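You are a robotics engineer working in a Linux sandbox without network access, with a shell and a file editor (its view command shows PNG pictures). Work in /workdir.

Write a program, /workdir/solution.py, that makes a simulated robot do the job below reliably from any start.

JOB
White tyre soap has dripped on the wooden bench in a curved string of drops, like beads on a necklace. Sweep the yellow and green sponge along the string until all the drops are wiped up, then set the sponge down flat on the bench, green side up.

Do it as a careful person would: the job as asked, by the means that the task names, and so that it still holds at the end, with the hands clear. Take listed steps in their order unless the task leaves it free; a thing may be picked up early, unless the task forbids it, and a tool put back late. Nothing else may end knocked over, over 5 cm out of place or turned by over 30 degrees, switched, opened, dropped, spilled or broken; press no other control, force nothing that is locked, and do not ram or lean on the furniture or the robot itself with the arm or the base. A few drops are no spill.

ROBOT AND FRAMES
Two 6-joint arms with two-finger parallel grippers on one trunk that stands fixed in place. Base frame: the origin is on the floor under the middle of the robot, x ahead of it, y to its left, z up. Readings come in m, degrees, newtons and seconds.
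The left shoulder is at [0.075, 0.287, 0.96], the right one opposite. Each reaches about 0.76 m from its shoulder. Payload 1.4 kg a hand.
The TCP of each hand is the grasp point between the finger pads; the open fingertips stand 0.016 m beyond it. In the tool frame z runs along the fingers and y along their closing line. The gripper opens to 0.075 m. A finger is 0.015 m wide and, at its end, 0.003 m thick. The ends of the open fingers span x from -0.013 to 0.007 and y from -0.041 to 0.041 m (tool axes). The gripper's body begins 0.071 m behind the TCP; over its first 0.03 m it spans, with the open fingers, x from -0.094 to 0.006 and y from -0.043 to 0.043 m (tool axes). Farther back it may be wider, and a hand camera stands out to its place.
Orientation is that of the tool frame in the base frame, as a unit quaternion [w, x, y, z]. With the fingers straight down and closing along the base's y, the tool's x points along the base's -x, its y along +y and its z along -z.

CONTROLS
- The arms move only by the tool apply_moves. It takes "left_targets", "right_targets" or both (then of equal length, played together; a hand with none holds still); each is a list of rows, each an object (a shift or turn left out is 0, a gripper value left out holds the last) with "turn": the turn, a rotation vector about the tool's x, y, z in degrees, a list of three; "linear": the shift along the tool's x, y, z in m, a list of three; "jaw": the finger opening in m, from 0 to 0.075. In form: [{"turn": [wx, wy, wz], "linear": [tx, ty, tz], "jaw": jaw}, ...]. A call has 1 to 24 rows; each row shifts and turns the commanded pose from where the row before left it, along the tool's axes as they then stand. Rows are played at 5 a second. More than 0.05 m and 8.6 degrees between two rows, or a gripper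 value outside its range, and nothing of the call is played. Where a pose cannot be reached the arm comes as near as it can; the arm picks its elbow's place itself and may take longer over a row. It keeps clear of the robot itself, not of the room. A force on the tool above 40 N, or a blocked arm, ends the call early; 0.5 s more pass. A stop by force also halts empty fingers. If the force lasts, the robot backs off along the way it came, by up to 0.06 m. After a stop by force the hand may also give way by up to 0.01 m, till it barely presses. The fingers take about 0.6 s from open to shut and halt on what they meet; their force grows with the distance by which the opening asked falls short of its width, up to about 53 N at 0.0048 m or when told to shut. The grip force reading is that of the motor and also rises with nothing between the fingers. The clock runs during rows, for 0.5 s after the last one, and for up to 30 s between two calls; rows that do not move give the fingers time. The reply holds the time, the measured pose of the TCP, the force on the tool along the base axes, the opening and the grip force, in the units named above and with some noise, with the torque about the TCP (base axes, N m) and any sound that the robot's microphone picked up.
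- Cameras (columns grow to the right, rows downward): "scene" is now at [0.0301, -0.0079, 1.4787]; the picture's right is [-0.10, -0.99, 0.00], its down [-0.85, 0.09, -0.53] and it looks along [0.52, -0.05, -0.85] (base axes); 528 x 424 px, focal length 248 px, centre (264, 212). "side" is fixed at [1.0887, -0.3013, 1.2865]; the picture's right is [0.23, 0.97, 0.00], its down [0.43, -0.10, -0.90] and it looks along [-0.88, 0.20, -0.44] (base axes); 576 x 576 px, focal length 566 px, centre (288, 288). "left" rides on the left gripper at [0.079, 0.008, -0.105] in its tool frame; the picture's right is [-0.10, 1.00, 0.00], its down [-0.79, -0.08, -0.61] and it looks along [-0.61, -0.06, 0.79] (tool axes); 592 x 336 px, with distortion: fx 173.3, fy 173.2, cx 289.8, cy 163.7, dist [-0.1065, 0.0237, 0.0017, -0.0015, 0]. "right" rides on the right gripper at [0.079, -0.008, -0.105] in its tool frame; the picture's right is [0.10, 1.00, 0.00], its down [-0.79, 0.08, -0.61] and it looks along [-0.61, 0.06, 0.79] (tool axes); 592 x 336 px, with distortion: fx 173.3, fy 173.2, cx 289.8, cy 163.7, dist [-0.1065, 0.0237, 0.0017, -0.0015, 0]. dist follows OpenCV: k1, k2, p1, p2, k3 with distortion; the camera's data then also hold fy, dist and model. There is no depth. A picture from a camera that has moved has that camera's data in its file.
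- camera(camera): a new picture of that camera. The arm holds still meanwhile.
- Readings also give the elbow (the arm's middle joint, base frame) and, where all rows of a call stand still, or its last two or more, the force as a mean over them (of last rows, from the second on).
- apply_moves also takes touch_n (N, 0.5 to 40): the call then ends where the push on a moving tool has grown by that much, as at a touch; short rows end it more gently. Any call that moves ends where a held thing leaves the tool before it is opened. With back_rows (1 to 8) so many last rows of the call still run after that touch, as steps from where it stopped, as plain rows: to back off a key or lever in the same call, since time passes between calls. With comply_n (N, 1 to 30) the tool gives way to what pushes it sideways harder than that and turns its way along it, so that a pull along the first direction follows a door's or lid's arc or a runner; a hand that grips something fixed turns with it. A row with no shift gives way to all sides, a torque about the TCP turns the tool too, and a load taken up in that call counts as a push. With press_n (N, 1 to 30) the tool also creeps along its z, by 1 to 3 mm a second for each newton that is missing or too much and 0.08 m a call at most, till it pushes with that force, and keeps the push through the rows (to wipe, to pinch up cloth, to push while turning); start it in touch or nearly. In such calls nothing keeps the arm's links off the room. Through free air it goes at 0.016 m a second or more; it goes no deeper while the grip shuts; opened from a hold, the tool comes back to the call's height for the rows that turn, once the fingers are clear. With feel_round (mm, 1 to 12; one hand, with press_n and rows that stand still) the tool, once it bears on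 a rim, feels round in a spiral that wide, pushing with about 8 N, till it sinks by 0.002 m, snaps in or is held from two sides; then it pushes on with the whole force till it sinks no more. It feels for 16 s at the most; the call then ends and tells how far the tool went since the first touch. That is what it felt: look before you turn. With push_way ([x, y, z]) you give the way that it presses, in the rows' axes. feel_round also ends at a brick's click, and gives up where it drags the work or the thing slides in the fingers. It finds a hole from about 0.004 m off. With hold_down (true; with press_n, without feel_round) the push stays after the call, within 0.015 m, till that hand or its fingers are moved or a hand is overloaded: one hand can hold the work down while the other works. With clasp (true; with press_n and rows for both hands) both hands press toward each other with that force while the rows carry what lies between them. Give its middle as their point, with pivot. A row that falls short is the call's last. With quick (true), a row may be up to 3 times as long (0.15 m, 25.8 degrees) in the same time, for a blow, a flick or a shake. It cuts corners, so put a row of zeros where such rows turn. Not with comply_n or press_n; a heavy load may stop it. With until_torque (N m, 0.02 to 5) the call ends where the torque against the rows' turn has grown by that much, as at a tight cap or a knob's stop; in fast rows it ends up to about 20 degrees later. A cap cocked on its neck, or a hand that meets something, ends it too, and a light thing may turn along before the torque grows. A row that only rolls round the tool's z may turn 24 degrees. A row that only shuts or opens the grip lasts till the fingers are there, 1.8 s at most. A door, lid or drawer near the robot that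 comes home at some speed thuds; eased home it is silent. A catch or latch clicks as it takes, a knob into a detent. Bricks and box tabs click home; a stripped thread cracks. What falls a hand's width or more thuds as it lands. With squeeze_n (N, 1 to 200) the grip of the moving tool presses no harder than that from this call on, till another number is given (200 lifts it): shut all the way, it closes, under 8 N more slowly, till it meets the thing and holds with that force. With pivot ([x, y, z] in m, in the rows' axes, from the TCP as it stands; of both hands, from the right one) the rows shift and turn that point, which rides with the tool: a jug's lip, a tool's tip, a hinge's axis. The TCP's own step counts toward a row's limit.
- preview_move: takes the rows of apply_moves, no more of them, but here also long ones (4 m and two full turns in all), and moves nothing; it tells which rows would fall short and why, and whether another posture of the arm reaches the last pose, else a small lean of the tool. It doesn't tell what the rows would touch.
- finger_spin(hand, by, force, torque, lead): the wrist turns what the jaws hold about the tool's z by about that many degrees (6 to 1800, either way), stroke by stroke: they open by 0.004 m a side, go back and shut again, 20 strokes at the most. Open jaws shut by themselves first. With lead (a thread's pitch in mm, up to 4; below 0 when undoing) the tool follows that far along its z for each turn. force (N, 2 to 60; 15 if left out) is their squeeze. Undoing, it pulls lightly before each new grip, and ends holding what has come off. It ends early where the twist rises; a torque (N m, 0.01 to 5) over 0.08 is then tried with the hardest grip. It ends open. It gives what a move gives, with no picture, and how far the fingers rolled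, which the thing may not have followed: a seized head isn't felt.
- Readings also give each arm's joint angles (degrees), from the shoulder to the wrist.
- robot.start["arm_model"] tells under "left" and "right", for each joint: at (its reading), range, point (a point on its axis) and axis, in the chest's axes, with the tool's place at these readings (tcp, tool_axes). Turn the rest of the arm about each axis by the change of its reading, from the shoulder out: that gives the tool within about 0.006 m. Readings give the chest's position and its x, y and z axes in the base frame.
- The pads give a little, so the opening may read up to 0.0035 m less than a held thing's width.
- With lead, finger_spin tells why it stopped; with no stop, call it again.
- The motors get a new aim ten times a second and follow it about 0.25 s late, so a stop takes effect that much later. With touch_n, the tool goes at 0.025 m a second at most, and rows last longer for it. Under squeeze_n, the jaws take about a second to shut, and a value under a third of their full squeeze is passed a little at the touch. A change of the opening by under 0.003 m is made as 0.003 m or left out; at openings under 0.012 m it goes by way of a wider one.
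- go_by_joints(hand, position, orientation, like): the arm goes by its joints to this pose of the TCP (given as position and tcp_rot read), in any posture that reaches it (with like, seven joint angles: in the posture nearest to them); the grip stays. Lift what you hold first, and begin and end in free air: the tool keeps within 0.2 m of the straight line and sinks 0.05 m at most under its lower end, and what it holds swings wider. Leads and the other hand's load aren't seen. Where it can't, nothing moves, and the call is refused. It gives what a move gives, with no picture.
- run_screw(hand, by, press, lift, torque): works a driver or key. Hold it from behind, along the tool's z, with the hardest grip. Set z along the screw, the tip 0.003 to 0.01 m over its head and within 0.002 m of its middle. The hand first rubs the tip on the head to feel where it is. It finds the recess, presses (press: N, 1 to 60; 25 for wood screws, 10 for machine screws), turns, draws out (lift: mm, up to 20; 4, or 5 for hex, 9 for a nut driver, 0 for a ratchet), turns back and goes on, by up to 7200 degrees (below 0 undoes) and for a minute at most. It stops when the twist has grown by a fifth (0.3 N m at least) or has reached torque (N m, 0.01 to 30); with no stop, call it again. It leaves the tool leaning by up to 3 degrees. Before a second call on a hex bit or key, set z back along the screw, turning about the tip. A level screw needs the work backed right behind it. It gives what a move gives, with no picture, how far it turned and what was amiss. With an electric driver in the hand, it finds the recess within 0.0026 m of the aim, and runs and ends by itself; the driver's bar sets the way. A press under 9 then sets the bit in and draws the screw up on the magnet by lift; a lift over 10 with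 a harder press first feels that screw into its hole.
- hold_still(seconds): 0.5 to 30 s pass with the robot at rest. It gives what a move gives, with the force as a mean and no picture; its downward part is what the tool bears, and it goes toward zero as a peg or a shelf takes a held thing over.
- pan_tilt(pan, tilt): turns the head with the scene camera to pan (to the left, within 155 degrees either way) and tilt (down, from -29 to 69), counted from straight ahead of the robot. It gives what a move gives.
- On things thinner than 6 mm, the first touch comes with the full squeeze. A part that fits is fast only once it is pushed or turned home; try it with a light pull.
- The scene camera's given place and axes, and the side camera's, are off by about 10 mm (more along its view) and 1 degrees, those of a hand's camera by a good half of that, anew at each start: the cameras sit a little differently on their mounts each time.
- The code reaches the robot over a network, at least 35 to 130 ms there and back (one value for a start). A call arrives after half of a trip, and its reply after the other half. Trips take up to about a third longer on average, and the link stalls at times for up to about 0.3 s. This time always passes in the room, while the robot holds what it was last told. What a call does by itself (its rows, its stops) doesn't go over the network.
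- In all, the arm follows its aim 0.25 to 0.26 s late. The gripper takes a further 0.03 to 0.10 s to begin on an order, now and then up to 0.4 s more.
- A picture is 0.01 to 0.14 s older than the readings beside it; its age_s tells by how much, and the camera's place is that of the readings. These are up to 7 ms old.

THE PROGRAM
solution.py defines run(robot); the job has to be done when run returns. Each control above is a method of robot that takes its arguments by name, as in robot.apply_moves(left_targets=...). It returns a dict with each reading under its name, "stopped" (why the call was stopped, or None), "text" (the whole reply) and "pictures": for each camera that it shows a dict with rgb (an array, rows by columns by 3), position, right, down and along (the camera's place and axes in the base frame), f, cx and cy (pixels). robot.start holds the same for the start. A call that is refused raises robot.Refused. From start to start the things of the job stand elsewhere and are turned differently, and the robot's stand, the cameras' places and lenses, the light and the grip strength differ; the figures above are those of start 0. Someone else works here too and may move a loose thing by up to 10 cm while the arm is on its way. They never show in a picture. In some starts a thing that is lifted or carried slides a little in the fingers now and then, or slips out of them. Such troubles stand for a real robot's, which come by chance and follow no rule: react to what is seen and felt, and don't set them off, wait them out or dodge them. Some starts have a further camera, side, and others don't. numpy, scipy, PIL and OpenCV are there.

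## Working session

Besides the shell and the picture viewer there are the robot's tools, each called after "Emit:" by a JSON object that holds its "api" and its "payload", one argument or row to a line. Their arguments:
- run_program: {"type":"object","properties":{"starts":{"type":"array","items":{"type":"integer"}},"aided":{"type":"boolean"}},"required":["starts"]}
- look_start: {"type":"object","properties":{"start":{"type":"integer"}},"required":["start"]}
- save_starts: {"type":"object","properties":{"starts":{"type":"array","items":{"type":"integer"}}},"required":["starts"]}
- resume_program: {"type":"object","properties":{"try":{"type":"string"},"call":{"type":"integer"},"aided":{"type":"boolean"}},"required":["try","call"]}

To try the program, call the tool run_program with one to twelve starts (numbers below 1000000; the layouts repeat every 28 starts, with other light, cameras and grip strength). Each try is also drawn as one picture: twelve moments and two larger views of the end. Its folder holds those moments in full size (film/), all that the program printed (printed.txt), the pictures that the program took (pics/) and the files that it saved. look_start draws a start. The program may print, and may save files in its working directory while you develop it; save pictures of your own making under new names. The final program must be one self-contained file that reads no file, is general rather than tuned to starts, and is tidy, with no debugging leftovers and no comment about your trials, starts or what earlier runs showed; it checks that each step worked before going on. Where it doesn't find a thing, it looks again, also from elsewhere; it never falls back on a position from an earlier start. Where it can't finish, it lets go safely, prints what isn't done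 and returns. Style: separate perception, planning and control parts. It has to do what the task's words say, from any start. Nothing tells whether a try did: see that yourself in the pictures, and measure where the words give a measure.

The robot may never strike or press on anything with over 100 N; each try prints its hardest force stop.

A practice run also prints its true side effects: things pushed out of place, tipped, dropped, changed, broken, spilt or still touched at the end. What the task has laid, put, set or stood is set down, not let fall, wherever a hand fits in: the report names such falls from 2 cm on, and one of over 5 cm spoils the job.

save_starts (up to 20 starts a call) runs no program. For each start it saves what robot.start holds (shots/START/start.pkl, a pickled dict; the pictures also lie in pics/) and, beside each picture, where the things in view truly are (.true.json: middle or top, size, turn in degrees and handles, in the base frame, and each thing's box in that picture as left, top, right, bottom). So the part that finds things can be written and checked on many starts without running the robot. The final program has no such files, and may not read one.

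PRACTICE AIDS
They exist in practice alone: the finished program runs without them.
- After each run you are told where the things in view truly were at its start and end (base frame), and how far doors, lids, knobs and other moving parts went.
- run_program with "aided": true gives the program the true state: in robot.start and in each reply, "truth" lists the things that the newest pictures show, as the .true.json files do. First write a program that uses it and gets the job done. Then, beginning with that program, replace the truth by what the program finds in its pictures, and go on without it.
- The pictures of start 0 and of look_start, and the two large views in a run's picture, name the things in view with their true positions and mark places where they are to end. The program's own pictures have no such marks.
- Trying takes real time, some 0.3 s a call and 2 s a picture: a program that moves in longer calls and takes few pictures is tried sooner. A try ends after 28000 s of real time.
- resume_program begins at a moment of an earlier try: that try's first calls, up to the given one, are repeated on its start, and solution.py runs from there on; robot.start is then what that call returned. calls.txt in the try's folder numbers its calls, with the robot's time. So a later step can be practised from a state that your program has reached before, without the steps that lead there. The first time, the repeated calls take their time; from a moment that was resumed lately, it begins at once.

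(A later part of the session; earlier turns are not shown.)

Emit:
{"api": "run_program", "payload": {
  "starts": [10,3,4,5,6,9,11,12,13,14,15,16]
}}

```text
start 10: the program ran to its end; ended at 134 s after 70 calls; force stops 0; side effects: none; picture: runs/009_start10/film.png
truly, at the start (base frame, m): sponge middle [0.583, -0.236, 0.816]
truly, at the end (base frame, m): sponge middle [0.539, 0.352, 0.816]; left bench drawer middle [0.538, 0.42, 0.685], slid to 0.0 (shut 0.0, open 0.33); right bench drawer middle [0.538, -0.62, 0.685], slid to 0.0 (shut 0.0, open 0.33); thirteenth length of the rear tyre bead middle [0.717, 0.454, 0.898], turned to -0.0 degrees (shut 0.0, open 85.0)
truly, parts that move: left bench drawer slides from 0 (shut) to 330 (open) mm: 0 at the start, 0 to 0 on the way, 0 at the end; thirteenth length of the rear tyre bead turns from 0 (shut) to 85 (open) degrees: -0 at the start, -0 to -0 on the way, -0 at the end; right bench drawer slides from 0 (shut) to 330 (open) mm: 0 at the start, 0 to 0 on the way, 0 at the end; fourteenth length of the rear tyre bead turns from 0 (shut) to 85 (open) degrees: -0 at the start, -0 to -0 on the way, -0 at the end; fifteenth length of the rear tyre bead turns from 0 (shut) to 85 (open) degrees: -0 at the start, -0 to -0 on the way, -0 at the end; sixteenth length of the rear tyre bead turns from 0 (shut) to 85 (open) degrees: -0 at the start, -0 to -0 on the way, -0 at the end; twelfth length of the rear tyre bead turns from 0 (shut) to 85 (open) degrees: -0 at the start, -0 to -0 on the way, -0 at the end; eleventh length of the rear tyre bead turns from 0 (shut) to 85 (open) degrees: -0 at the start, -0 to -0 on the way, -0 at the end
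Done: the drops are wiped up, and the sponge lies flat, green side up.

start 3: the program ran to its end; ended at 123 s after 52 calls; force stops 0; side effects: none; picture: runs/009_start3/film.png
truly, at the start (base frame, m): sponge middle [0.436, -0.143, 0.816]; new inner tube valve middle [0.674, -0.24, 0.836], turned -90.0 degrees
truly, at the end (base frame, m): sponge middle [0.533, 0.294, 0.816]; left bench drawer middle [0.538, 0.37, 0.685], slid to 0.0 (shut 0.0, open 0.33); thirteenth length of the rear tyre bead middle [0.717, 0.404, 0.898], turned to -0.0 degrees (shut 0.0, open 85.0); twelfth length of the rear tyre bead middle [0.717, 0.495, 0.898], turned to -0.0 degrees (shut 0.0, open 85.0)
truly, parts that move: left bench drawer slides from 0 (shut) to 330 (open) mm: 0 at the start, 0 to 0 on the way, 0 at the end; thirteenth length of the rear tyre bead turns from 0 (shut) to 85 (open) degrees: -0 at the start, -0 to -0 on the way, -0 at the end; twelfth length of the rear tyre bead turns from 0 (shut) to 85 (open) degrees: -0 at the start, -0 to -0 on the way, -0 at the end; fourteenth length of the rear tyre bead turns from 0 (shut) to 85 (open) degrees: -0 at the start, -0 to -0 on the way, -0 at the end; fifteenth length of the rear tyre bead turns from 0 (shut) to 85 (open) degrees: -0 at the start, -0 to -0 on the way, -0 at the end; sixteenth length of the rear tyre bead turns from 0 (shut) to 85 (open) degrees: -0 at the start, -0 to -0 on the way, -0 at the end; eleventh length of the rear tyre bead turns from 0 (shut) to 85 (open) degrees: -0 at the start, -0 to -0 on the way, -0 at the end
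Done: the drops are wiped up, and the sponge lies flat, green side up.

start 4: the program ran to its end; ended at 94 s after 46 calls; force stops 0; side effects: none; picture: runs/009_start4/film.png
truly, at the start (base frame, m): sponge middle [0.554, -0.028, 0.816]
truly, at the end (base frame, m): sponge middle [0.543, 0.424, 0.816]; left bench drawer middle [0.538, 0.47, 0.685], slid to 0.0 (shut 0.0, open 0.33); right bench drawer middle [0.538, -0.57, 0.685], slid to 0.0 (shut 0.0, open 0.33)
truly, parts that move: left bench drawer slides from 0 (shut) to 330 (open) mm: 0 at the start, 0 to 0 on the way, 0 at the end; right bench drawer slides from 0 (shut) to 330 (open) mm: 0 at the start, 0 to 0 on the way, 0 at the end; fourteenth length of the rear tyre bead turns from 0 (shut) to 85 (open) degrees: -0 at the start, -0 to -0 on the way, -0 at the end; fifteenth length of the rear tyre bead turns from 0 (shut) to 85 (open) degrees: -0 at the start, -0 to -0 on the way, -0 at the end; thirteenth length of the rear tyre bead turns from 0 (shut) to 85 (open) degrees: -0 at the start, -0 to -0 on the way, -0 at the end; sixteenth length of the rear tyre bead turns from 0 (shut) to 85 (open) degrees: -0 at the start, -0 to -0 on the way, -0 at the end; twelfth length of the rear tyre bead turns from 0 (shut) to 85 (open) degrees: -0 at the start, -0 to -0 on the way, -0 at the end; eleventh length of the rear tyre bead turns from 0 (shut) to 85 (open) degrees: -0 at the start, -0 to -0 on the way, -0 at the end
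Done: the drops are wiped up, and the sponge lies flat, green side up.

start 5: the program ran to its end; ended at 112 s after 52 calls; force stops 0; side effects: none; picture: runs/009_start5/film.png
truly, at the start (base frame, m): sponge middle [0.432, -0.281, 0.816]; new inner tube valve middle [0.674, -0.24, 0.836], turned -90.0 degrees
truly, at the end (base frame, m): sponge middle [0.539, -0.217, 0.816]; left bench drawer middle [0.538, 0.37, 0.685], slid to 0.0 (shut 0.0, open 0.33)
truly, parts that move: left bench drawer slides from 0 (shut) to 330 (open) mm: 0 at the start, 0 to 0 on the way, 0 at the end; right bench drawer slides from 0 (shut) to 330 (open) mm: 0 at the start, 0 to 0 on the way, 0 at the end; fourteenth length of the rear tyre bead turns from 0 (shut) to 85 (open) degrees: -0 at the start, -0 to -0 on the way, -0 at the end; fifteenth length of the rear tyre bead turns from 0 (shut) to 85 (open) degrees: -0 at the start, -0 to -0 on the way, -0 at the end; thirteenth length of the rear tyre bead turns from 0 (shut) to 85 (open) degrees: -0 at the start, -0 to -0 on the way, -0 at the end; sixteenth length of the rear tyre bead turns from 0 (shut) to 85 (open) degrees: -0 at the start, -0 to -0 on the way, -0 at the end; twelfth length of the rear tyre bead turns from 0 (shut) to 85 (open) degrees: -0 at the start, -0 to -0 on the way, -0 at the end
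Done: the drops are wiped up, and the sponge lies flat, green side up.

start 6: the program ran to its end; ended at 120 s after 70 calls; force stops 0; side effects: none; picture: runs/009_start6/film.png
truly, at the start (base frame, m): sponge middle [0.482, -0.139, 0.816]; right bench drawer middle [0.488, -0.57, 0.685], slid to 0.0 (shut 0.0, open 0.33)
truly, at the end (base frame, m): sponge middle [0.481, 0.396, 0.816]; left bench drawer middle [0.488, 0.47, 0.685], slid to 0.0 (shut 0.0, open 0.33); right bench drawer middle [0.488, -0.57, 0.685], slid to 0.0 (shut 0.0, open 0.33); thirteenth length of the rear tyre bead middle [0.667, 0.504, 0.898], turned to -0.0 degrees (shut 0.0, open 85.0); twelfth length of the rear tyre bead middle [0.667, 0.595, 0.898], turned to -0.0 degrees (shut 0.0, open 85.0); fourteenth length of the rear tyre bead middle [0.702, 0.421, 0.898], turned to -0.0 degrees (shut 0.0, open 85.0)
truly, parts that move: right bench drawer slides from 0 (shut) to 330 (open) mm: 0 at the start, 0 to 0 on the way, 0 at the end; left bench drawer slides from 0 (shut) to 330 (open) mm: 0 at the start, 0 to 0 on the way, 0 at the end; thirteenth length of the rear tyre bead turns from 0 (shut) to 85 (open) degrees: -0 at the start, -0 to -0 on the way, -0 at the end; twelfth length of the rear tyre bead turns from 0 (shut) to 85 (open) degrees: -0 at the start, -0 to -0 on the way, -0 at the end; fourteenth length of the rear tyre bead turns from 0 (shut) to 85 (open) degrees: -0 at the start, -0 to -0 on the way, -0 at the end; fifteenth length of the rear tyre bead turns from 0 (shut) to 85 (open) degrees: -0 at the start, -0 to -0 on the way, -0 at the end; sixteenth length of the rear tyre bead turns from 0 (shut) to 85 (open) degrees: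 -0 at the start, -0 to -0 on the way, -0 at the end; eleventh length of the rear tyre bead turns from 0 (shut) to 85 (open) degrees: -0 at the start, -0 to -0 on the way, -0 at the end
Done: the drops are wiped up, and the sponge lies flat, green side up.

start 9: the program ran to its end; ended at 132 s after 72 calls; force stops 0; side effects: none; picture: runs/009_start9/film.png
truly, at the start (base frame, m): sponge middle [0.535, -0.128, 0.816]
truly, at the end (base frame, m): sponge middle [0.553, 0.303, 0.816]; left bench drawer middle [0.538, 0.37, 0.685], slid to 0.0 (shut 0.0, open 0.33); thirteenth length of the rear tyre bead middle [0.717, 0.404, 0.898], turned to -0.0 degrees (shut 0.0, open 85.0)
truly, parts that move: left bench drawer slides from 0 (shut) to 330 (open) mm: 0 at the start, 0 to 0 on the way, 0 at the end; fourteenth length of the rear tyre bead turns from 0 (shut) to 85 (open) degrees: -0 at the start, -0 to -0 on the way, -0 at the end; fifteenth length of the rear tyre bead turns from 0 (shut) to 85 (open) degrees: -0 at the start, -0 to -0 on the way, -0 at the end; thirteenth length of the rear tyre bead turns from 0 (shut) to 85 (open) degrees: -0 at the start, -0 to -0 on the way, -0 at the end; sixteenth length of the rear tyre bead turns from 0 (shut) to 85 (open) degrees: -0 at the start, -0 to -0 on the way, -0 at the end; twelfth length of the rear tyre bead turns from 0 (shut) to 85 (open) degrees: -0 at the start, -0 to -0 on the way, -0 at the end; eleventh length of the rear tyre bead turns from 0 (shut) to 85 (open) degrees: -0 at the start, -0 to -0 on the way, -0 at the end; tenth length of the rear tyre bead turns from 0 (shut) to 85 (open) degrees: -0 at the start, -0 to -0 on the way, -0 at the end
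Done: the drops are wiped up, and the sponge lies flat, green side up.

start 11: the program ran to its end; ended at 109 s after 46 calls; force stops 0; side effects: none; picture: runs/009_start11/film.png
truly, at the start (base frame, m): sponge middle [0.411, -0.076, 0.816]; new inner tube valve middle [0.524, -0.24, 0.836], turned -90.0 degrees; red valve tool middle [0.56, 0.149, 0.806], turned -70.0 degrees; new inner tube middle [0.644, -0.24, 0.819]; soap brush middle [0.66, -0.27, 0.808], turned -90.0 degrees; fourteenth length of the rear tyre bead middle [0.602, 0.321, 0.898], turned to -0.0 degrees (shut 0.0, open 85.0); left bench drawer middle [0.388, 0.37, 0.685], slid to 0.0 (shut 0.0, open 0.33); fifteenth length of the rear tyre bead middle [0.666, 0.257, 0.898], turned to -0.0 degrees (shut 0.0, open 85.0)
truly, at the end (base frame, m): sponge middle [0.386, 0.295, 0.816]; thirteenth length of the rear tyre bead middle [0.567, 0.405, 0.898], turned to -0.0 degrees (shut 0.0, open 85.0); twelfth length of the rear tyre bead middle [0.567, 0.495, 0.898], turned to -0.0 degrees (shut 0.0, open 85.0); left bench drawer middle [0.388, 0.37, 0.685], slid to 0.0 (shut 0.0, open 0.33); fourteenth length of the rear tyre bead middle [0.602, 0.321, 0.898], turned to -0.0 degrees (shut 0.0, open 85.0); new inner tube valve middle [0.524, -0.24, 0.836], turned -90.0 degrees; eleventh length of the rear tyre bead middle [0.602, 0.579, 0.898], turned to -0.0 degrees (shut 0.0, open 85.0); right bench drawer middle [0.388, -0.67, 0.685], slid to 0.0 (shut 0.0, open 0.33); red valve tool middle [0.56, 0.149, 0.806], turned -70.0 degrees; fifteenth length of the rear tyre bead middle [0.666, 0.257, 0.898], turned to -0.0 degrees (shut 0.0, open 85.0)
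truly, parts that move: fourteenth length of the rear tyre bead turns from 0 (shut) to 85 (open) degrees: -0 at the start, -0 to -0 on the way, -0 at the end; left bench drawer slides from 0 (shut) to 330 (open) mm: 0 at the start, 0 to 0 on the way, 0 at the end; fifteenth length of the rear tyre bead turns from 0 (shut) to 85 (open) degrees: -0 at the start, -0 to -0 on the way, -0 at the end; thirteenth length of the rear tyre bead turns from 0 (shut) to 85 (open) degrees: -0 at the start, -0 to -0 on the way, -0 at the end; twelfth length of the rear tyre bead turns from 0 (shut) to 85 (open) degrees: -0 at the start, -0 to -0 on the way, -0 at the end; eleventh length of the rear tyre bead turns from 0 (shut) to 85 (open) degrees: -0 at the start, -0 to -0 on the way, -0 at the end; right bench drawer slides from 0 (shut) to 330 (open) mm: 0 at the start, 0 to 0 on the way, 0 at the end; sixteenth length of the rear tyre bead turns from 0 (shut) to 85 (open) degrees: -0 at the start, -0 to -0 on the way, -0 at the end
Done: the drops are wiped up, and the sponge lies flat, green side up.

start 12: the program ran to its end; ended at 101 s after 46 calls; force stops 0; side effects: none; picture: runs/009_start12/film.png
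truly, at the start (base frame, m): sponge middle [0.368, -0.016, 0.816]; red valve tool middle [0.66, 0.199, 0.806], turned -70.0 degrees; left bench drawer middle [0.488, 0.42, 0.685], slid to 0.0 (shut 0.0, open 0.33); right bench drawer middle [0.488, -0.62, 0.685], slid to 0.0 (shut 0.0, open 0.33); fourteenth length of the rear tyre bead middle [0.702, 0.371, 0.898], turned to -0.0 degrees (shut 0.0, open 85.0); thirteenth length of the rear tyre bead middle [0.667, 0.455, 0.898], turned to -0.0 degrees (shut 0.0, open 85.0)
truly, at the end (base frame, m): sponge middle [0.499, 0.345, 0.816]; left bench drawer middle [0.488, 0.42, 0.685], slid to 0.0 (shut 0.0, open 0.33); thirteenth length of the rear tyre bead middle [0.667, 0.455, 0.898], turned to -0.0 degrees (shut 0.0, open 85.0); right bench drawer middle [0.488, -0.62, 0.685], slid to 0.0 (shut 0.0, open 0.33); twelfth length of the rear tyre bead middle [0.667, 0.545, 0.898], turned to -0.0 degrees (shut 0.0, open 85.0); fourteenth length of the rear tyre bead middle [0.702, 0.371, 0.898], turned to -0.0 degrees (shut 0.0, open 85.0)
truly, parts that move: left bench drawer slides from 0 (shut) to 330 (open) mm: 0 at the start, 0 to 0 on the way, 0 at the end; right bench drawer slides from 0 (shut) to 330 (open) mm: 0 at the start, 0 to 0 on the way, 0 at the end; fourteenth length of the rear tyre bead turns from 0 (shut) to 85 (open) degrees: -0 at the start, -0 to -0 on the way, -0 at the end; thirteenth length of the rear tyre bead turns from 0 (shut) to 85 (open) degrees: -0 at the start, -0 to -0 on the way, -0 at the end; twelfth length of the rear tyre bead turns from 0 (shut) to 85 (open) degrees: -0 at the start, -0 to -0 on the way, -0 at the end; fifteenth length of the rear tyre bead turns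 from 0 (shut) to 85 (open) degrees: -0 at the start, -0 to -0 on the way, -0 at the end; sixteenth length of the rear tyre bead turns from 0 (shut) to 85 (open) degrees: -0 at the start, -0 to -0 on the way, -0 at the end; first length of the rear tyre bead turns from 0 (shut) to 85 (open) degrees: -0 at the start, -0 to -0 on the way, -0 at the end
Done: the drops are wiped up, and the sponge lies flat, green side up.

start 13: the program ran to its end; ended at 115 s after 66 calls; force stops 0; side effects: none; picture: runs/009_start13/film.png
truly, at the start (base frame, m): sponge middle [0.504, -0.143, 0.816]; right bench drawer middle [0.488, -0.57, 0.685], slid to 0.0 (shut 0.0, open 0.33); red valve tool middle [0.66, 0.249, 0.806], turned -70.0 degrees
truly, at the end (base frame, m): sponge middle [0.481, 0.412, 0.816]; left bench drawer middle [0.488, 0.47, 0.685], slid to 0.0 (shut 0.0, open 0.33); right bench drawer middle [0.488, -0.57, 0.685], slid to 0.0 (shut 0.0, open 0.33); thirteenth length of the rear tyre bead middle [0.667, 0.504, 0.898], turned to -0.0 degrees (shut 0.0, open 85.0); twelfth length of the rear tyre bead middle [0.667, 0.595, 0.898], turned to -0.0 degrees (shut 0.0, open 85.0); fourteenth length of the rear tyre bead middle [0.702, 0.421, 0.898], turned to -0.0 degrees (shut 0.0, open 85.0)
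truly, parts that move: right bench drawer slides from 0 (shut) to 330 (open) mm: 0 at the start, 0 to 0 on the way, 0 at the end; left bench drawer slides from 0 (shut) to 330 (open) mm: 0 at the start, 0 to 0 on the way, 0 at the end; thirteenth length of the rear tyre bead turns from 0 (shut) to 85 (open) degrees: -0 at the start, -0 to -0 on the way, -0 at the end; twelfth length of the rear tyre bead turns from 0 (shut) to 85 (open) degrees: -0 at the start, -0 to -0 on the way, -0 at the end; fourteenth length of the rear tyre bead turns from 0 (shut) to 85 (open) degrees: -0 at the start, -0 to -0 on the way, -0 at the end; fifteenth length of the rear tyre bead turns from 0 (shut) to 85 (open) degrees: -0 at the start, -0 to -0 on the way, -0 at the end; sixteenth length of the rear tyre bead turns from 0 (shut) to 85 (open) degrees: -0 at the start, -0 to -0 on the way, -0 at the end; eleventh length of the rear tyre bead turns from 0 (shut) to 85 (open) degrees: -0 at the start, -0 to -0 on the way, -0 at the end
Done: the drops are wiped up, and the sponge lies flat, green side up.

start 14: the program ran to its end; ended at 111 s after 46 calls; force stops 0; side effects: none; picture: runs/009_start14/film.png
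truly, at the start (base frame, m): sponge middle [0.523, -0.092, 0.816]
truly, at the end (base frame, m): sponge middle [0.543, 0.28, 0.816]; left bench drawer middle [0.538, 0.37, 0.685], slid to 0.0 (shut 0.0, open 0.33); thirteenth length of the rear tyre bead middle [0.717, 0.404, 0.898], turned to -0.0 degrees (shut 0.0, open 85.0)
truly, parts that move: left bench drawer slides from 0 (shut) to 330 (open) mm: 0 at the start, 0 to 0 on the way, 0 at the end; thirteenth length of the rear tyre bead turns from 0 (shut) to 85 (open) degrees: -0 at the start, -0 to -0 on the way, -0 at the end; fourteenth length of the rear tyre bead turns from 0 (shut) to 85 (open) degrees: -0 at the start, -0 to -0 on the way, -0 at the end; fifteenth length of the rear tyre bead turns from 0 (shut) to 85 (open) degrees: -0 at the start, -0 to -0 on the way, -0 at the end; sixteenth length of the rear tyre bead turns from 0 (shut) to 85 (open) degrees: -0 at the start, -0 to -0 on the way, -0 at the end; twelfth length of the rear tyre bead turns from 0 (shut) to 85 (open) degrees: -0 at the start, -0 to -0 on the way, -0 at the end; eleventh length of the rear tyre bead turns from 0 (shut) to 85 (open) degrees: -0 at the start, -0 to -0 on the way, -0 at the end
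Done: the drops are wiped up, and the sponge lies flat, green side up.

start 15: the program ran to its end; ended at 102 s after 47 calls; force stops 0; side effects: none; picture: runs/009_start15/film.png
truly, at the start (base frame, m): sponge middle [0.483, -0.042, 0.816]; new inner tube valve middle [0.724, -0.19, 0.836], turned -90.0 degrees
truly, at the end (base frame, m): sponge middle [0.604, 0.371, 0.816]; left bench drawer middle [0.588, 0.42, 0.685], slid to 0.0 (shut 0.0, open 0.33)
truly, parts that move: left bench drawer slides from 0 (shut) to 330 (open) mm: 0 at the start, 0 to 0 on the way, 0 at the end; fourteenth length of the rear tyre bead turns from 0 (shut) to 85 (open) degrees: -0 at the start, -0 to -0 on the way, -0 at the end; fifteenth length of the rear tyre bead turns from 0 (shut) to 85 (open) degrees: -0 at the start, -0 to -0 on the way, -0 at the end; thirteenth length of the rear tyre bead turns from 0 (shut) to 85 (open) degrees: -0 at the start, -0 to -0 on the way, -0 at the end; sixteenth length of the rear tyre bead turns from 0 (shut) to 85 (open) degrees: -0 at the start, -0 to -0 on the way, -0 at the end; twelfth length of the rear tyre bead turns from 0 (shut) to 85 (open) degrees: -0 at the start, -0 to -0 on the way, -0 at the end; first length of the rear tyre bead turns from 0 (shut) to 85 (open) degrees: -0 at the start, -0 to -0 on the way, -0 at the end; eleventh length of the rear tyre bead turns from 0 (shut) to 85 (open) degrees: -0 at the start, -0 to -0 on the way, -0 at the end
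Done: the drops are wiped up, and the sponge lies flat, green side up.

start 16: the program ran to its end; ended at 129 s after 69 calls; force stops 0; side effects: none; picture: runs/009_start16/film.png
truly, at the start (base frame, m): sponge middle [0.5, -0.207, 0.816]; right bench drawer middle [0.538, -0.62, 0.685], slid to 0.0 (shut 0.0, open 0.33)
truly, at the end (base frame, m): sponge middle [0.543, 0.348, 0.816]; left bench drawer middle [0.538, 0.42, 0.685], slid to 0.0 (shut 0.0, open 0.33); thirteenth length of the rear tyre bead middle [0.717, 0.454, 0.898], turned to -0.0 degrees (shut 0.0, open 85.0); right bench drawer middle [0.538, -0.62, 0.685], slid to 0.0 (shut 0.0, open 0.33)
truly, parts that move: right bench drawer slides from 0 (shut) to 330 (open) mm: 0 at the start, 0 to 0 on the way, 0 at the end; left bench drawer slides from 0 (shut) to 330 (open) mm: 0 at the start, 0 to 0 on the way, 0 at the end; thirteenth length of the rear tyre bead turns from 0 (shut) to 85 (open) degrees: -0 at the start, -0 to -0 on the way, -0 at the end; fourteenth length of the rear tyre bead turns from 0 (shut) to 85 (open) degrees: -0 at the start, -0 to -0 on the way, -0 at the end; fifteenth length of the rear tyre bead turns from 0 (shut) to 85 (open) degrees: -0 at the start, -0 to -0 on the way, -0 at the end; sixteenth length of the rear tyre bead turns from 0 (shut) to 85 (open) degrees: -0 at the start, -0 to -0 on the way, -0 at the end; twelfth length of the rear tyre bead turns from 0 (shut) to 85 (open) degrees: -0 at the start, -0 to -0 on the way, -0 at the end; eleventh length of the rear tyre bead turns from 0 (shut) to 85 (open) degrees: -0 at the start, -0 to -0 on the way, -0 at the end
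Done: the drops are wiped up, and the sponge lies flat, green side up.
```

```bash
cd /workdir && wc -l src/*.py && cat src/a_head.py src/b_perc.py
```

```text
   59 src/a_head.py
  307 src/b_perc.py
  282 src/c_plan.py
  367 src/d_ctrl.py
 1015 total
"""Wipe a string of soap drops off the bench with the sponge, then set the sponge down.

Perception  The head camera maps the bench (bare wood, soap, sponge). A hand camera,
            calibrated on its own fingertips, locates the sponge for the grasp.
Planning    The arm model decides which hand holds the sponge, and at what lean, so that
            it reaches the whole string. If no single hold does, one hand first lays the
            sponge down where such a hold exists.
Control     Moves are closed on the readings, and each step is checked before the next.

Lengths are in metres, angles in radians unless a name says otherwise. A pose is a pair
(position, rotation matrix) in the base frame.
"""
from dataclasses import dataclass, replace
from itertools import product

import cv2
import numpy as np
from scipy import ndimage
from scipy.optimize import least_squares
from scipy.spatial.transform import Rotation

SIDES = {"left": 1.0, "right": -1.0}
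UP = np.array([0.0, 0.0, 1.0])
FINGERS_DOWN = np.diag([-1.0, 1.0, -1.0])

SPONGE_LENGTH, SPONGE_WIDTH, SPONGE_HEIGHT = 0.090, 0.060, 0.032
SCOURER_HEIGHT = 0.008
BENCH_HEIGHT = 0.80         # a first guess, which the hand camera refines

JAW_OPEN, JAW_HOLD = 0.075, 0.036
FINGERTIPS = np.array([-0.003, 0.0, 0.016])     # between the fingers' ends, in the tool frame


class Setback(Exception):
    """A step did not work; the job goes on from a fresh look at the bench."""


def turned(vector):
    return Rotation.from_rotvec(vector).as_matrix()


def turn_between(first, second):
    """The rotation vector, in the axes of `first`, that takes it to `second`."""
    return Rotation.from_matrix(first.T @ second).as_rotvec()


def gap_between(first, second):
    """How far two poses are apart, with a radian counted as 0.2 m."""
    return np.linalg.norm(first[0] - second[0]) + 0.2 * np.linalg.norm(turn_between(first[1], second[1]))


def heading(angle):
    return np.array([np.cos(angle), np.sin(angle), 0.0])


def wrapped(angle, period=2 * np.pi):
    return (angle + period / 2) % period - period / 2


# ----------------------------------------------------------------------------- perception

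WOOD_COLOUR = np.array([160.0, 128.0, 102.0])
FINGER_CORNERS = np.array([[0.006, -0.039, 0.015], [0.006, 0.039, 0.015]])


def hue_saturation_value(rgb):
    return np.moveaxis(cv2.cvtColor(rgb / np.float32(255), cv2.COLOR_RGB2HSV), -1, 0)


def wood_mask(rgb):
    hue, saturation, value = hue_saturation_value(rgb)
    return (hue > 10) & (hue < 40) & (saturation > 0.15) & (saturation < 0.65) & (value > 0.3)


def balanced(rgb):
    """The picture, smoothed and scaled so that the bench always has the same colour."""
    rgb = cv2.GaussianBlur(rgb.astype(np.float32), (0, 0), 0.6)
    for _ in range(3):
        wood = wood_mask(rgb) & (rgb[..., 2] < 0.75 * rgb[..., 0])
        if wood.sum() < 500:
            break
        bright = wood & (rgb[..., 0] > 0.75 * np.percentile(rgb[wood][:, 0], 70))
        rgb = rgb * (WOOD_COLOUR / np.median(rgb[bright], axis=0)).astype(np.float32)
    return rgb


class View:
    """A picture together with the geometry of its camera."""

    def __init__(self, picture, shift=0.0):
        self.rgb = balanced(picture["rgb"])
        self.position = np.array(picture["position"], float) + shift
        self.axes = np.array([picture["right"], picture["down"], picture["along"]], float)
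        self.matrix = np.array([[picture["f"], 0, picture["cx"] - 0.5],
                                [0, picture.get("fy", picture["f"]), picture["cy"] - 0.5],
                                [0, 0, 1.0]])
        self.distortion = np.array(picture.get("dist", np.zeros(5)), float)

    def flat(self, points):
        """Where points fall in the ideal image plane at unit distance."""
        local = (points - self.position) @ self.axes.T
        return local[..., :2] / np.maximum(local[..., 2:], 1e-3)

    def pixels(self, points):
        x, y = np.moveaxis(self.flat(points), -1, 0)
        k1, k2, p1, p2, k3 = self.distortion
        r2 = x * x + y * y
        radial = 1 + r2 * (k1 + r2 * (k2 + r2 * k3))
        bent = np.stack([x * radial + 2 * p1 * x * y + p2 * (r2 + 2 * x * x),
                         y * radial + 2 * p2 * x * y + p1 * (r2 + 2 * y * y)], -1)
        return bent * np.diag(self.matrix)[:2] + self.matrix[:2, 2]

    def undistorted(self, pixels):
        pixels = np.array(pixels, float).reshape(-1, 1, 2)
        return cv2.undistortPoints(pixels, self.matrix, self.distortion)[:, 0]

    def rays(self, pixels):
        rays = self.undistorted(pixels) @ self.axes[:2] + self.axes[2]
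        return rays / np.linalg.norm(rays, axis=1, keepdims=True)

    def on_level(self, pixel, height):
        """The point at that height which the pixel shows, or None above the horizon."""
        ray = self.rays([pixel])[0]
        if ray[2] > -0.1:
            return None
        return self.position + ray * (height - self.position[2]) / ray[2]

    def silhouette(self, points):
        """The pixels that the convex hull of these points takes up."""
        mask = np.zeros(self.rgb.shape[:2], np.uint8)
        cv2.fillConvexPoly(mask, cv2.convexHull(np.round(self.pixels(points)).astype(np.int32)), 1)
        return mask > 0


def find_fingertip(view, expected, reach=26, zoom=3):
    """The apex of the dark finger near that pixel, or None unless it stands out clearly."""
    corner = np.round(expected).astype(int) - reach
    window = view.rgb[corner[1]:corner[1] + 2 * reach, corner[0]:corner[0] + 2 * reach, 0]
    red = cv2.resize(window, None, fx=zoom, fy=zoom, interpolation=cv2.INTER_CUBIC)
    dark, light = np.percentile(red[-4 * zoom:], 8), np.percentile(red, 70)
    labels, _ = ndimage.label(red < (dark + light) / 2)
    feet = labels[-1][labels[-1] > 0]
    if light < 1.6 * dark or not len(feet):
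        return None
    finger = labels == np.bincount(feet).argmax()
    top = np.flatnonzero(finger.any(axis=1))[0]
    widths = finger[top:top + 12 * zoom].sum(axis=1) / zoom
    if top < zoom or len(widths) < 12 * zoom or widths[4 * zoom] > 9 or not 6 < widths[-1] < 18:
        return None
    column = np.nonzero(finger[top:top + 2 * zoom])[1].mean()
    return corner + (np.array([column + 0.5, top]) / zoom - 0.5)


def find_camera_shift(view, tool):
    """How far the hand camera sits from its given place (tool axes), from the open fingers."""
    corners = tool[0] + FINGER_CORNERS @ tool[1].T
    tips = [find_fingertip(view, pixel) for pixel in view.pixels(corners)]
    if any(tip is None for tip in tips):
        return None
    across = [np.eye(3) - np.outer(ray, ray) for ray in view.rays(tips)]
    position = np.linalg.solve(sum(across), sum(a @ c for a, c in zip(across, corners)))
    miss = max(np.linalg.norm(a @ (c - position)) for a, c in zip(across, corners))
    shift = tool[1].T @ (position - view.position)
    return shift if miss < 0.002 and np.linalg.norm(shift) < 0.035 else None


@dataclass
class Sponge:
    base: np.ndarray        # the middle of its underside
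    yaw: float              # the direction of its length
    tilt: np.ndarray        # the rotation from the camera's given axes to its true ones
    misfit: float = 0.0

    def hull(self):
        return SPONGE_HULLS[1] @ turned(UP * self.yaw).T + self.base


def rounded_slab(low, high, radius=0.008, bevel=0.002):
    """Points on the hull of a layer of the sponge, in the sponge's own frame."""
    angles = np.radians(np.concatenate([np.linspace(a, a + 90, 5) for a in range(0, 360, 90)]))
    quadrants = np.repeat([[1, 1], [-1, 1], [-1, -1], [1, -1]], 5, axis=0)
    centres = quadrants * (np.array([SPONGE_LENGTH, SPONGE_WIDTH]) / 2 - radius)
    outward = np.column_stack([np.cos(angles), np.sin(angles)])
    rings = [(radius - bevel, low), (radius, low + bevel), (radius, high - bevel), (radius - bevel, high)]
    return np.vstack([np.column_stack([centres + r * outward, np.full(20, z)]) for r, z in rings])


SPONGE_HULLS = (rounded_slab(SPONGE_HEIGHT - SCOURER_HEIGHT, SPONGE_HEIGHT),
                rounded_slab(0.0, SPONGE_HEIGHT))
COMPASS = np.array([heading(a)[:2] for a in np.linspace(0, 2 * np.pi, 36, endpoint=False)]).T


def sponge_masks(view):
    """The green and the yellow pixels."""
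    red, green, blue = np.moveaxis(view.rgb, -1, 0)
    hue, saturation, value = hue_saturation_value(view.rgb)
    greens = (green > red + 3) & (green > blue + 6) & (saturation > 0.14)
    yellows = (hue > 39) & (hue < 75) & (saturation > 0.42) & (value > 0.15) & ~greens
    return greens, yellows


def extents(view, mask):
    """How far a region reaches in each compass direction, and where the frame doesn't cut it."""
    pixels = np.argwhere(mask & ~ndimage.binary_erosion(mask))[:, ::-1]
    reach = view.undistorted(pixels) @ COMPASS
    farthest = pixels[reach.argmax(axis=0)]
    inside = ((farthest > 1) & (farthest < np.array(mask.shape[::-1]) - 2)).all(axis=1)
    return reach.max(axis=0) + 0.4 / view.matrix[0, 0], inside


def fit_sponge(view, regions, guess, pivot, tilt_doubt, height_doubt):
    """Fit the sponge's shape to its green and its whole outline.

    The camera may be tilted about `pivot` against its given axes; that is fitted too.
    """
    seen = [extents(view, region) for region in regions]
    focal = view.matrix[0, 0]

    def outline_errors(x):
        attitude, tilt = turned(UP * x[3]), turned([x[4], x[5], 0.0])
        errors = []
        for hull, (reach, inside) in zip(SPONGE_HULLS, seen):
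            points = pivot + (hull @ attitude.T + x[:3] - pivot) @ tilt
            errors.append(focal * inside * ((view.flat(points) @ COMPASS).max(axis=0) - reach))
        return np.concatenate(errors)

    def errors(x):
        priors = 2 * np.array([(x[2] - guess[2]) / height_doubt, x[4] / tilt_doubt, x[5] / tilt_doubt])
        outline = outline_errors(x)
        return np.concatenate([outline / (1 + (outline / 1.5) ** 2) ** 0.25, priors])

    fits = [least_squares(errors, [*guess, yaw, 0.0, 0.0], x_scale=[0.01] * 3 + [0.1] * 3, max_nfev=40)
            for yaw in np.radians([0, 60, 120])]
    x = min(fits, key=lambda fit: fit.cost).x
    misfit = np.abs(outline_errors(x)).mean() / focal * np.linalg.norm(x[:3] - view.position)
    return Sponge(x[:3], wrapped(x[3], np.pi), turned([x[4], x[5], 0.0]), misfit)


def find_sponge(view, bench_height, tool=None):
    """The sponge lying green side up on the bench, or None. `tool` is given for a hand camera."""
    greens, yellows = sponge_masks(view)
    greens = ndimage.binary_opening(greens, iterations=1 if tool is None else 2)
    yellows = ndimage.binary_opening(yellows) if tool is not None else yellows
    bodies, _ = ndimage.label(ndimage.binary_closing(greens | yellows) | greens)
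    labels, _ = ndimage.label(greens)
    areas = np.bincount(labels.ravel())
    wood = wood_mask(view.rgb)
    found = []
    for label in 1 + np.flatnonzero(areas[1:] > 60):
        green = labels == label
        top = view.on_level(ndimage.center_of_mass(green)[::-1], bench_height + SPONGE_HEIGHT)
        if top is None or not (0.2 < top[0] < 0.9 and abs(top[1]) < 0.7):
            continue
        sight = top - view.position
        expected = (SPONGE_LENGTH * SPONGE_WIDTH * -sight[2] * view.matrix[0, 0] ** 2
                    / (sight @ view.axes[2]) ** 3)
        body = bodies == bodies[green][0]
        ring = ndimage.binary_dilation(body, iterations=5) & ~ndimage.binary_dilation(body, iterations=2)
        if not 0.35 < areas[label] / expected < 2.5 or wood[ring].mean() < 0.3:
            continue
        guess = top - SPONGE_HEIGHT * UP
        if tool is None:
            found.append(fit_sponge(view, (green, body), guess, view.position, 0.001, 0.001))
        else:
            found.append(fit_sponge(view, (green, body), guess, tool[0], np.radians(4), 0.012))
    found = [sponge for sponge in found if sponge.misfit < (0.008 if tool is None else 0.003)]
    return min(found, key=lambda sponge: sponge.misfit, default=None)


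def lies_in_place(view, sponge, tool):
    """Whether a hand camera still shows the sponge where it found it."""
    expected = view.silhouette(tool[0] + (sponge.hull() - tool[0]) @ sponge.tilt)
    return expected.any() and np.logical_or(*sponge_masks(view))[expected].mean() > 0.7


def hangs_on_finger(view, tool):
    """Whether the sponge shows at an open fingertip, and too large to be down on the bench."""
    labels, _ = ndimage.label(ndimage.binary_closing(np.logical_or(*sponge_masks(view))))
    tips = np.round(view.pixels(tool[0] + FINGER_CORNERS @ tool[1].T)).astype(int)
    beside = np.concatenate([labels[row - 14:row + 14, column - 14:column + 14].ravel() for column, row in tips])
    area = np.bincount(labels.ravel())[beside[beside > 0]].max(initial=0)
    return area > SPONGE_LENGTH * SPONGE_WIDTH * (view.matrix[0, 0] / 0.2) ** 2


class BenchMap:
    """The bench from above, as the head camera sees it: what is free, and where soap lies."""

    CELL = 0.003
    ORIGIN = np.array([0.15, -0.66])
    SHAPE = (250, 440)

    def __init__(self, view, height, sponge=None):
        self.cells = self.ORIGIN + self.CELL * np.moveaxis(np.indices(self.SHAPE), 0, -1)
        pixels = view.pixels(np.dstack([self.cells, np.full(self.SHAPE, height)])).astype(np.float32)
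        self.rgb = cv2.remap(view.rgb, pixels, None, cv2.INTER_LINEAR)
        self.covered = np.zeros(self.SHAPE, bool)
        if sponge is not None:
            hidden = cv2.remap(view.silhouette(sponge.hull()).astype(np.uint8), pixels, None, cv2.INTER_NEAREST)
            self.covered = ndimage.binary_dilation(hidden, iterations=5)
        wood = wood_mask(self.rgb) & (self.rgb[..., 0] > 0.58 * WOOD_COLOUR[0])
        self.wood = largest(ndimage.binary_opening(wood, iterations=2))
        self.soap = self._soap()
        free = self.wood | self.covered | ndimage.binary_dilation(self.soap, iterations=3)
        self.free = largest(ndimage.binary_closing(free, iterations=2))
        obstacles = ~self.free & (np.cumsum(self.free, axis=0) > 0)
        self._room = self.CELL * ndimage.distance_transform_edt(self.free)
        self._clearance = self.CELL * ndimage.distance_transform_edt(~obstacles)

    def wood_colour(self, where, span):
        """The colour of the wood round each cell, taken from the cells in `where`."""
        weight = ndimage.gaussian_filter(where.astype(np.float32), span / self.CELL)
        total = ndimage.gaussian_filter(self.rgb * where[..., None], (span / self.CELL,) * 2 + (0,))
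        return (total + 1e-4 * WOOD_COLOUR) / (weight[..., None] + 1e-4)

    def _soap(self):
        """White patches that lie in the open on the wood."""
        saturation = hue_saturation_value(self.rgb)[1]
        white = (self.rgb[..., 2] > 1.45 * self.wood_colour(self.wood, 0.04)[..., 2]) & (saturation < 0.25)
        labels, _ = ndimage.label(white)
        rims = ndimage.binary_dilation(white, iterations=3)
        soap = np.zeros(self.SHAPE, bool)
        for label in 1 + np.flatnonzero(np.bincount(labels.ravel())[1:] >= 6):
            patch = labels == label
            ring = ndimage.binary_dilation(patch, iterations=8) & ~rims
            if ring.any() and (self.wood | self.covered)[ring].mean() > 0.85:
                soap |= patch
        return soap

    def near(self, mask, distance):
        return self.CELL * ndimage.distance_transform_edt(~mask) < distance if mask.any() else mask

    def string(self):
        """The largest group of drops, and the bench under the sponge where a drop may be hidden."""
        if not self.soap.any():
            return self.soap
        groups, _ = ndimage.label(self.near(self.soap, 0.03))
        drops = self.soap & (groups == np.bincount(groups[self.soap]).argmax())
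        return drops | (self.near(drops & self.covered, 0.03) & ndimage.binary_erosion(self.covered, iterations=4))

    def film(self, stained):
        """Where the cells that had soap on them are still milkier than the wood round them."""
        inner = (ndimage.binary_erosion(stained) & ~self.covered).astype(np.float32)
        clean = self.wood & ~self.covered & ~ndimage.binary_dilation(stained | self.soap, iterations=3)
        ratios = self.rgb / self.wood_colour(clean, 0.015)
        red, blue = (ndimage.gaussian_filter(ratios[..., n] * inner, 2) for n in (0, 2))
        milky = (blue > 1.08 * ndimage.gaussian_filter(inner, 2)) & (blue > 1.035 * red)
        return ndimage.binary_opening(milky & (inner > 0))

    def _read(self, field, points):
        index = (np.atleast_2d(points)[:, :2] - self.ORIGIN) / self.CELL
        return ndimage.map_coordinates(field, index.T, order=1, mode="nearest")

    def room(self, points):
        """The distance from each point to the bench's edge or to anything standing on it."""
        return self._read(self._room, points)

    def clearance(self, points):
        """The distance from each point to anything standing on the bench."""
        return self._read(self._clearance, points)


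def largest(mask):
    labels, count = ndimage.label(mask)
    return labels == np.bincount(labels[mask]).argmax() if count else mask
```

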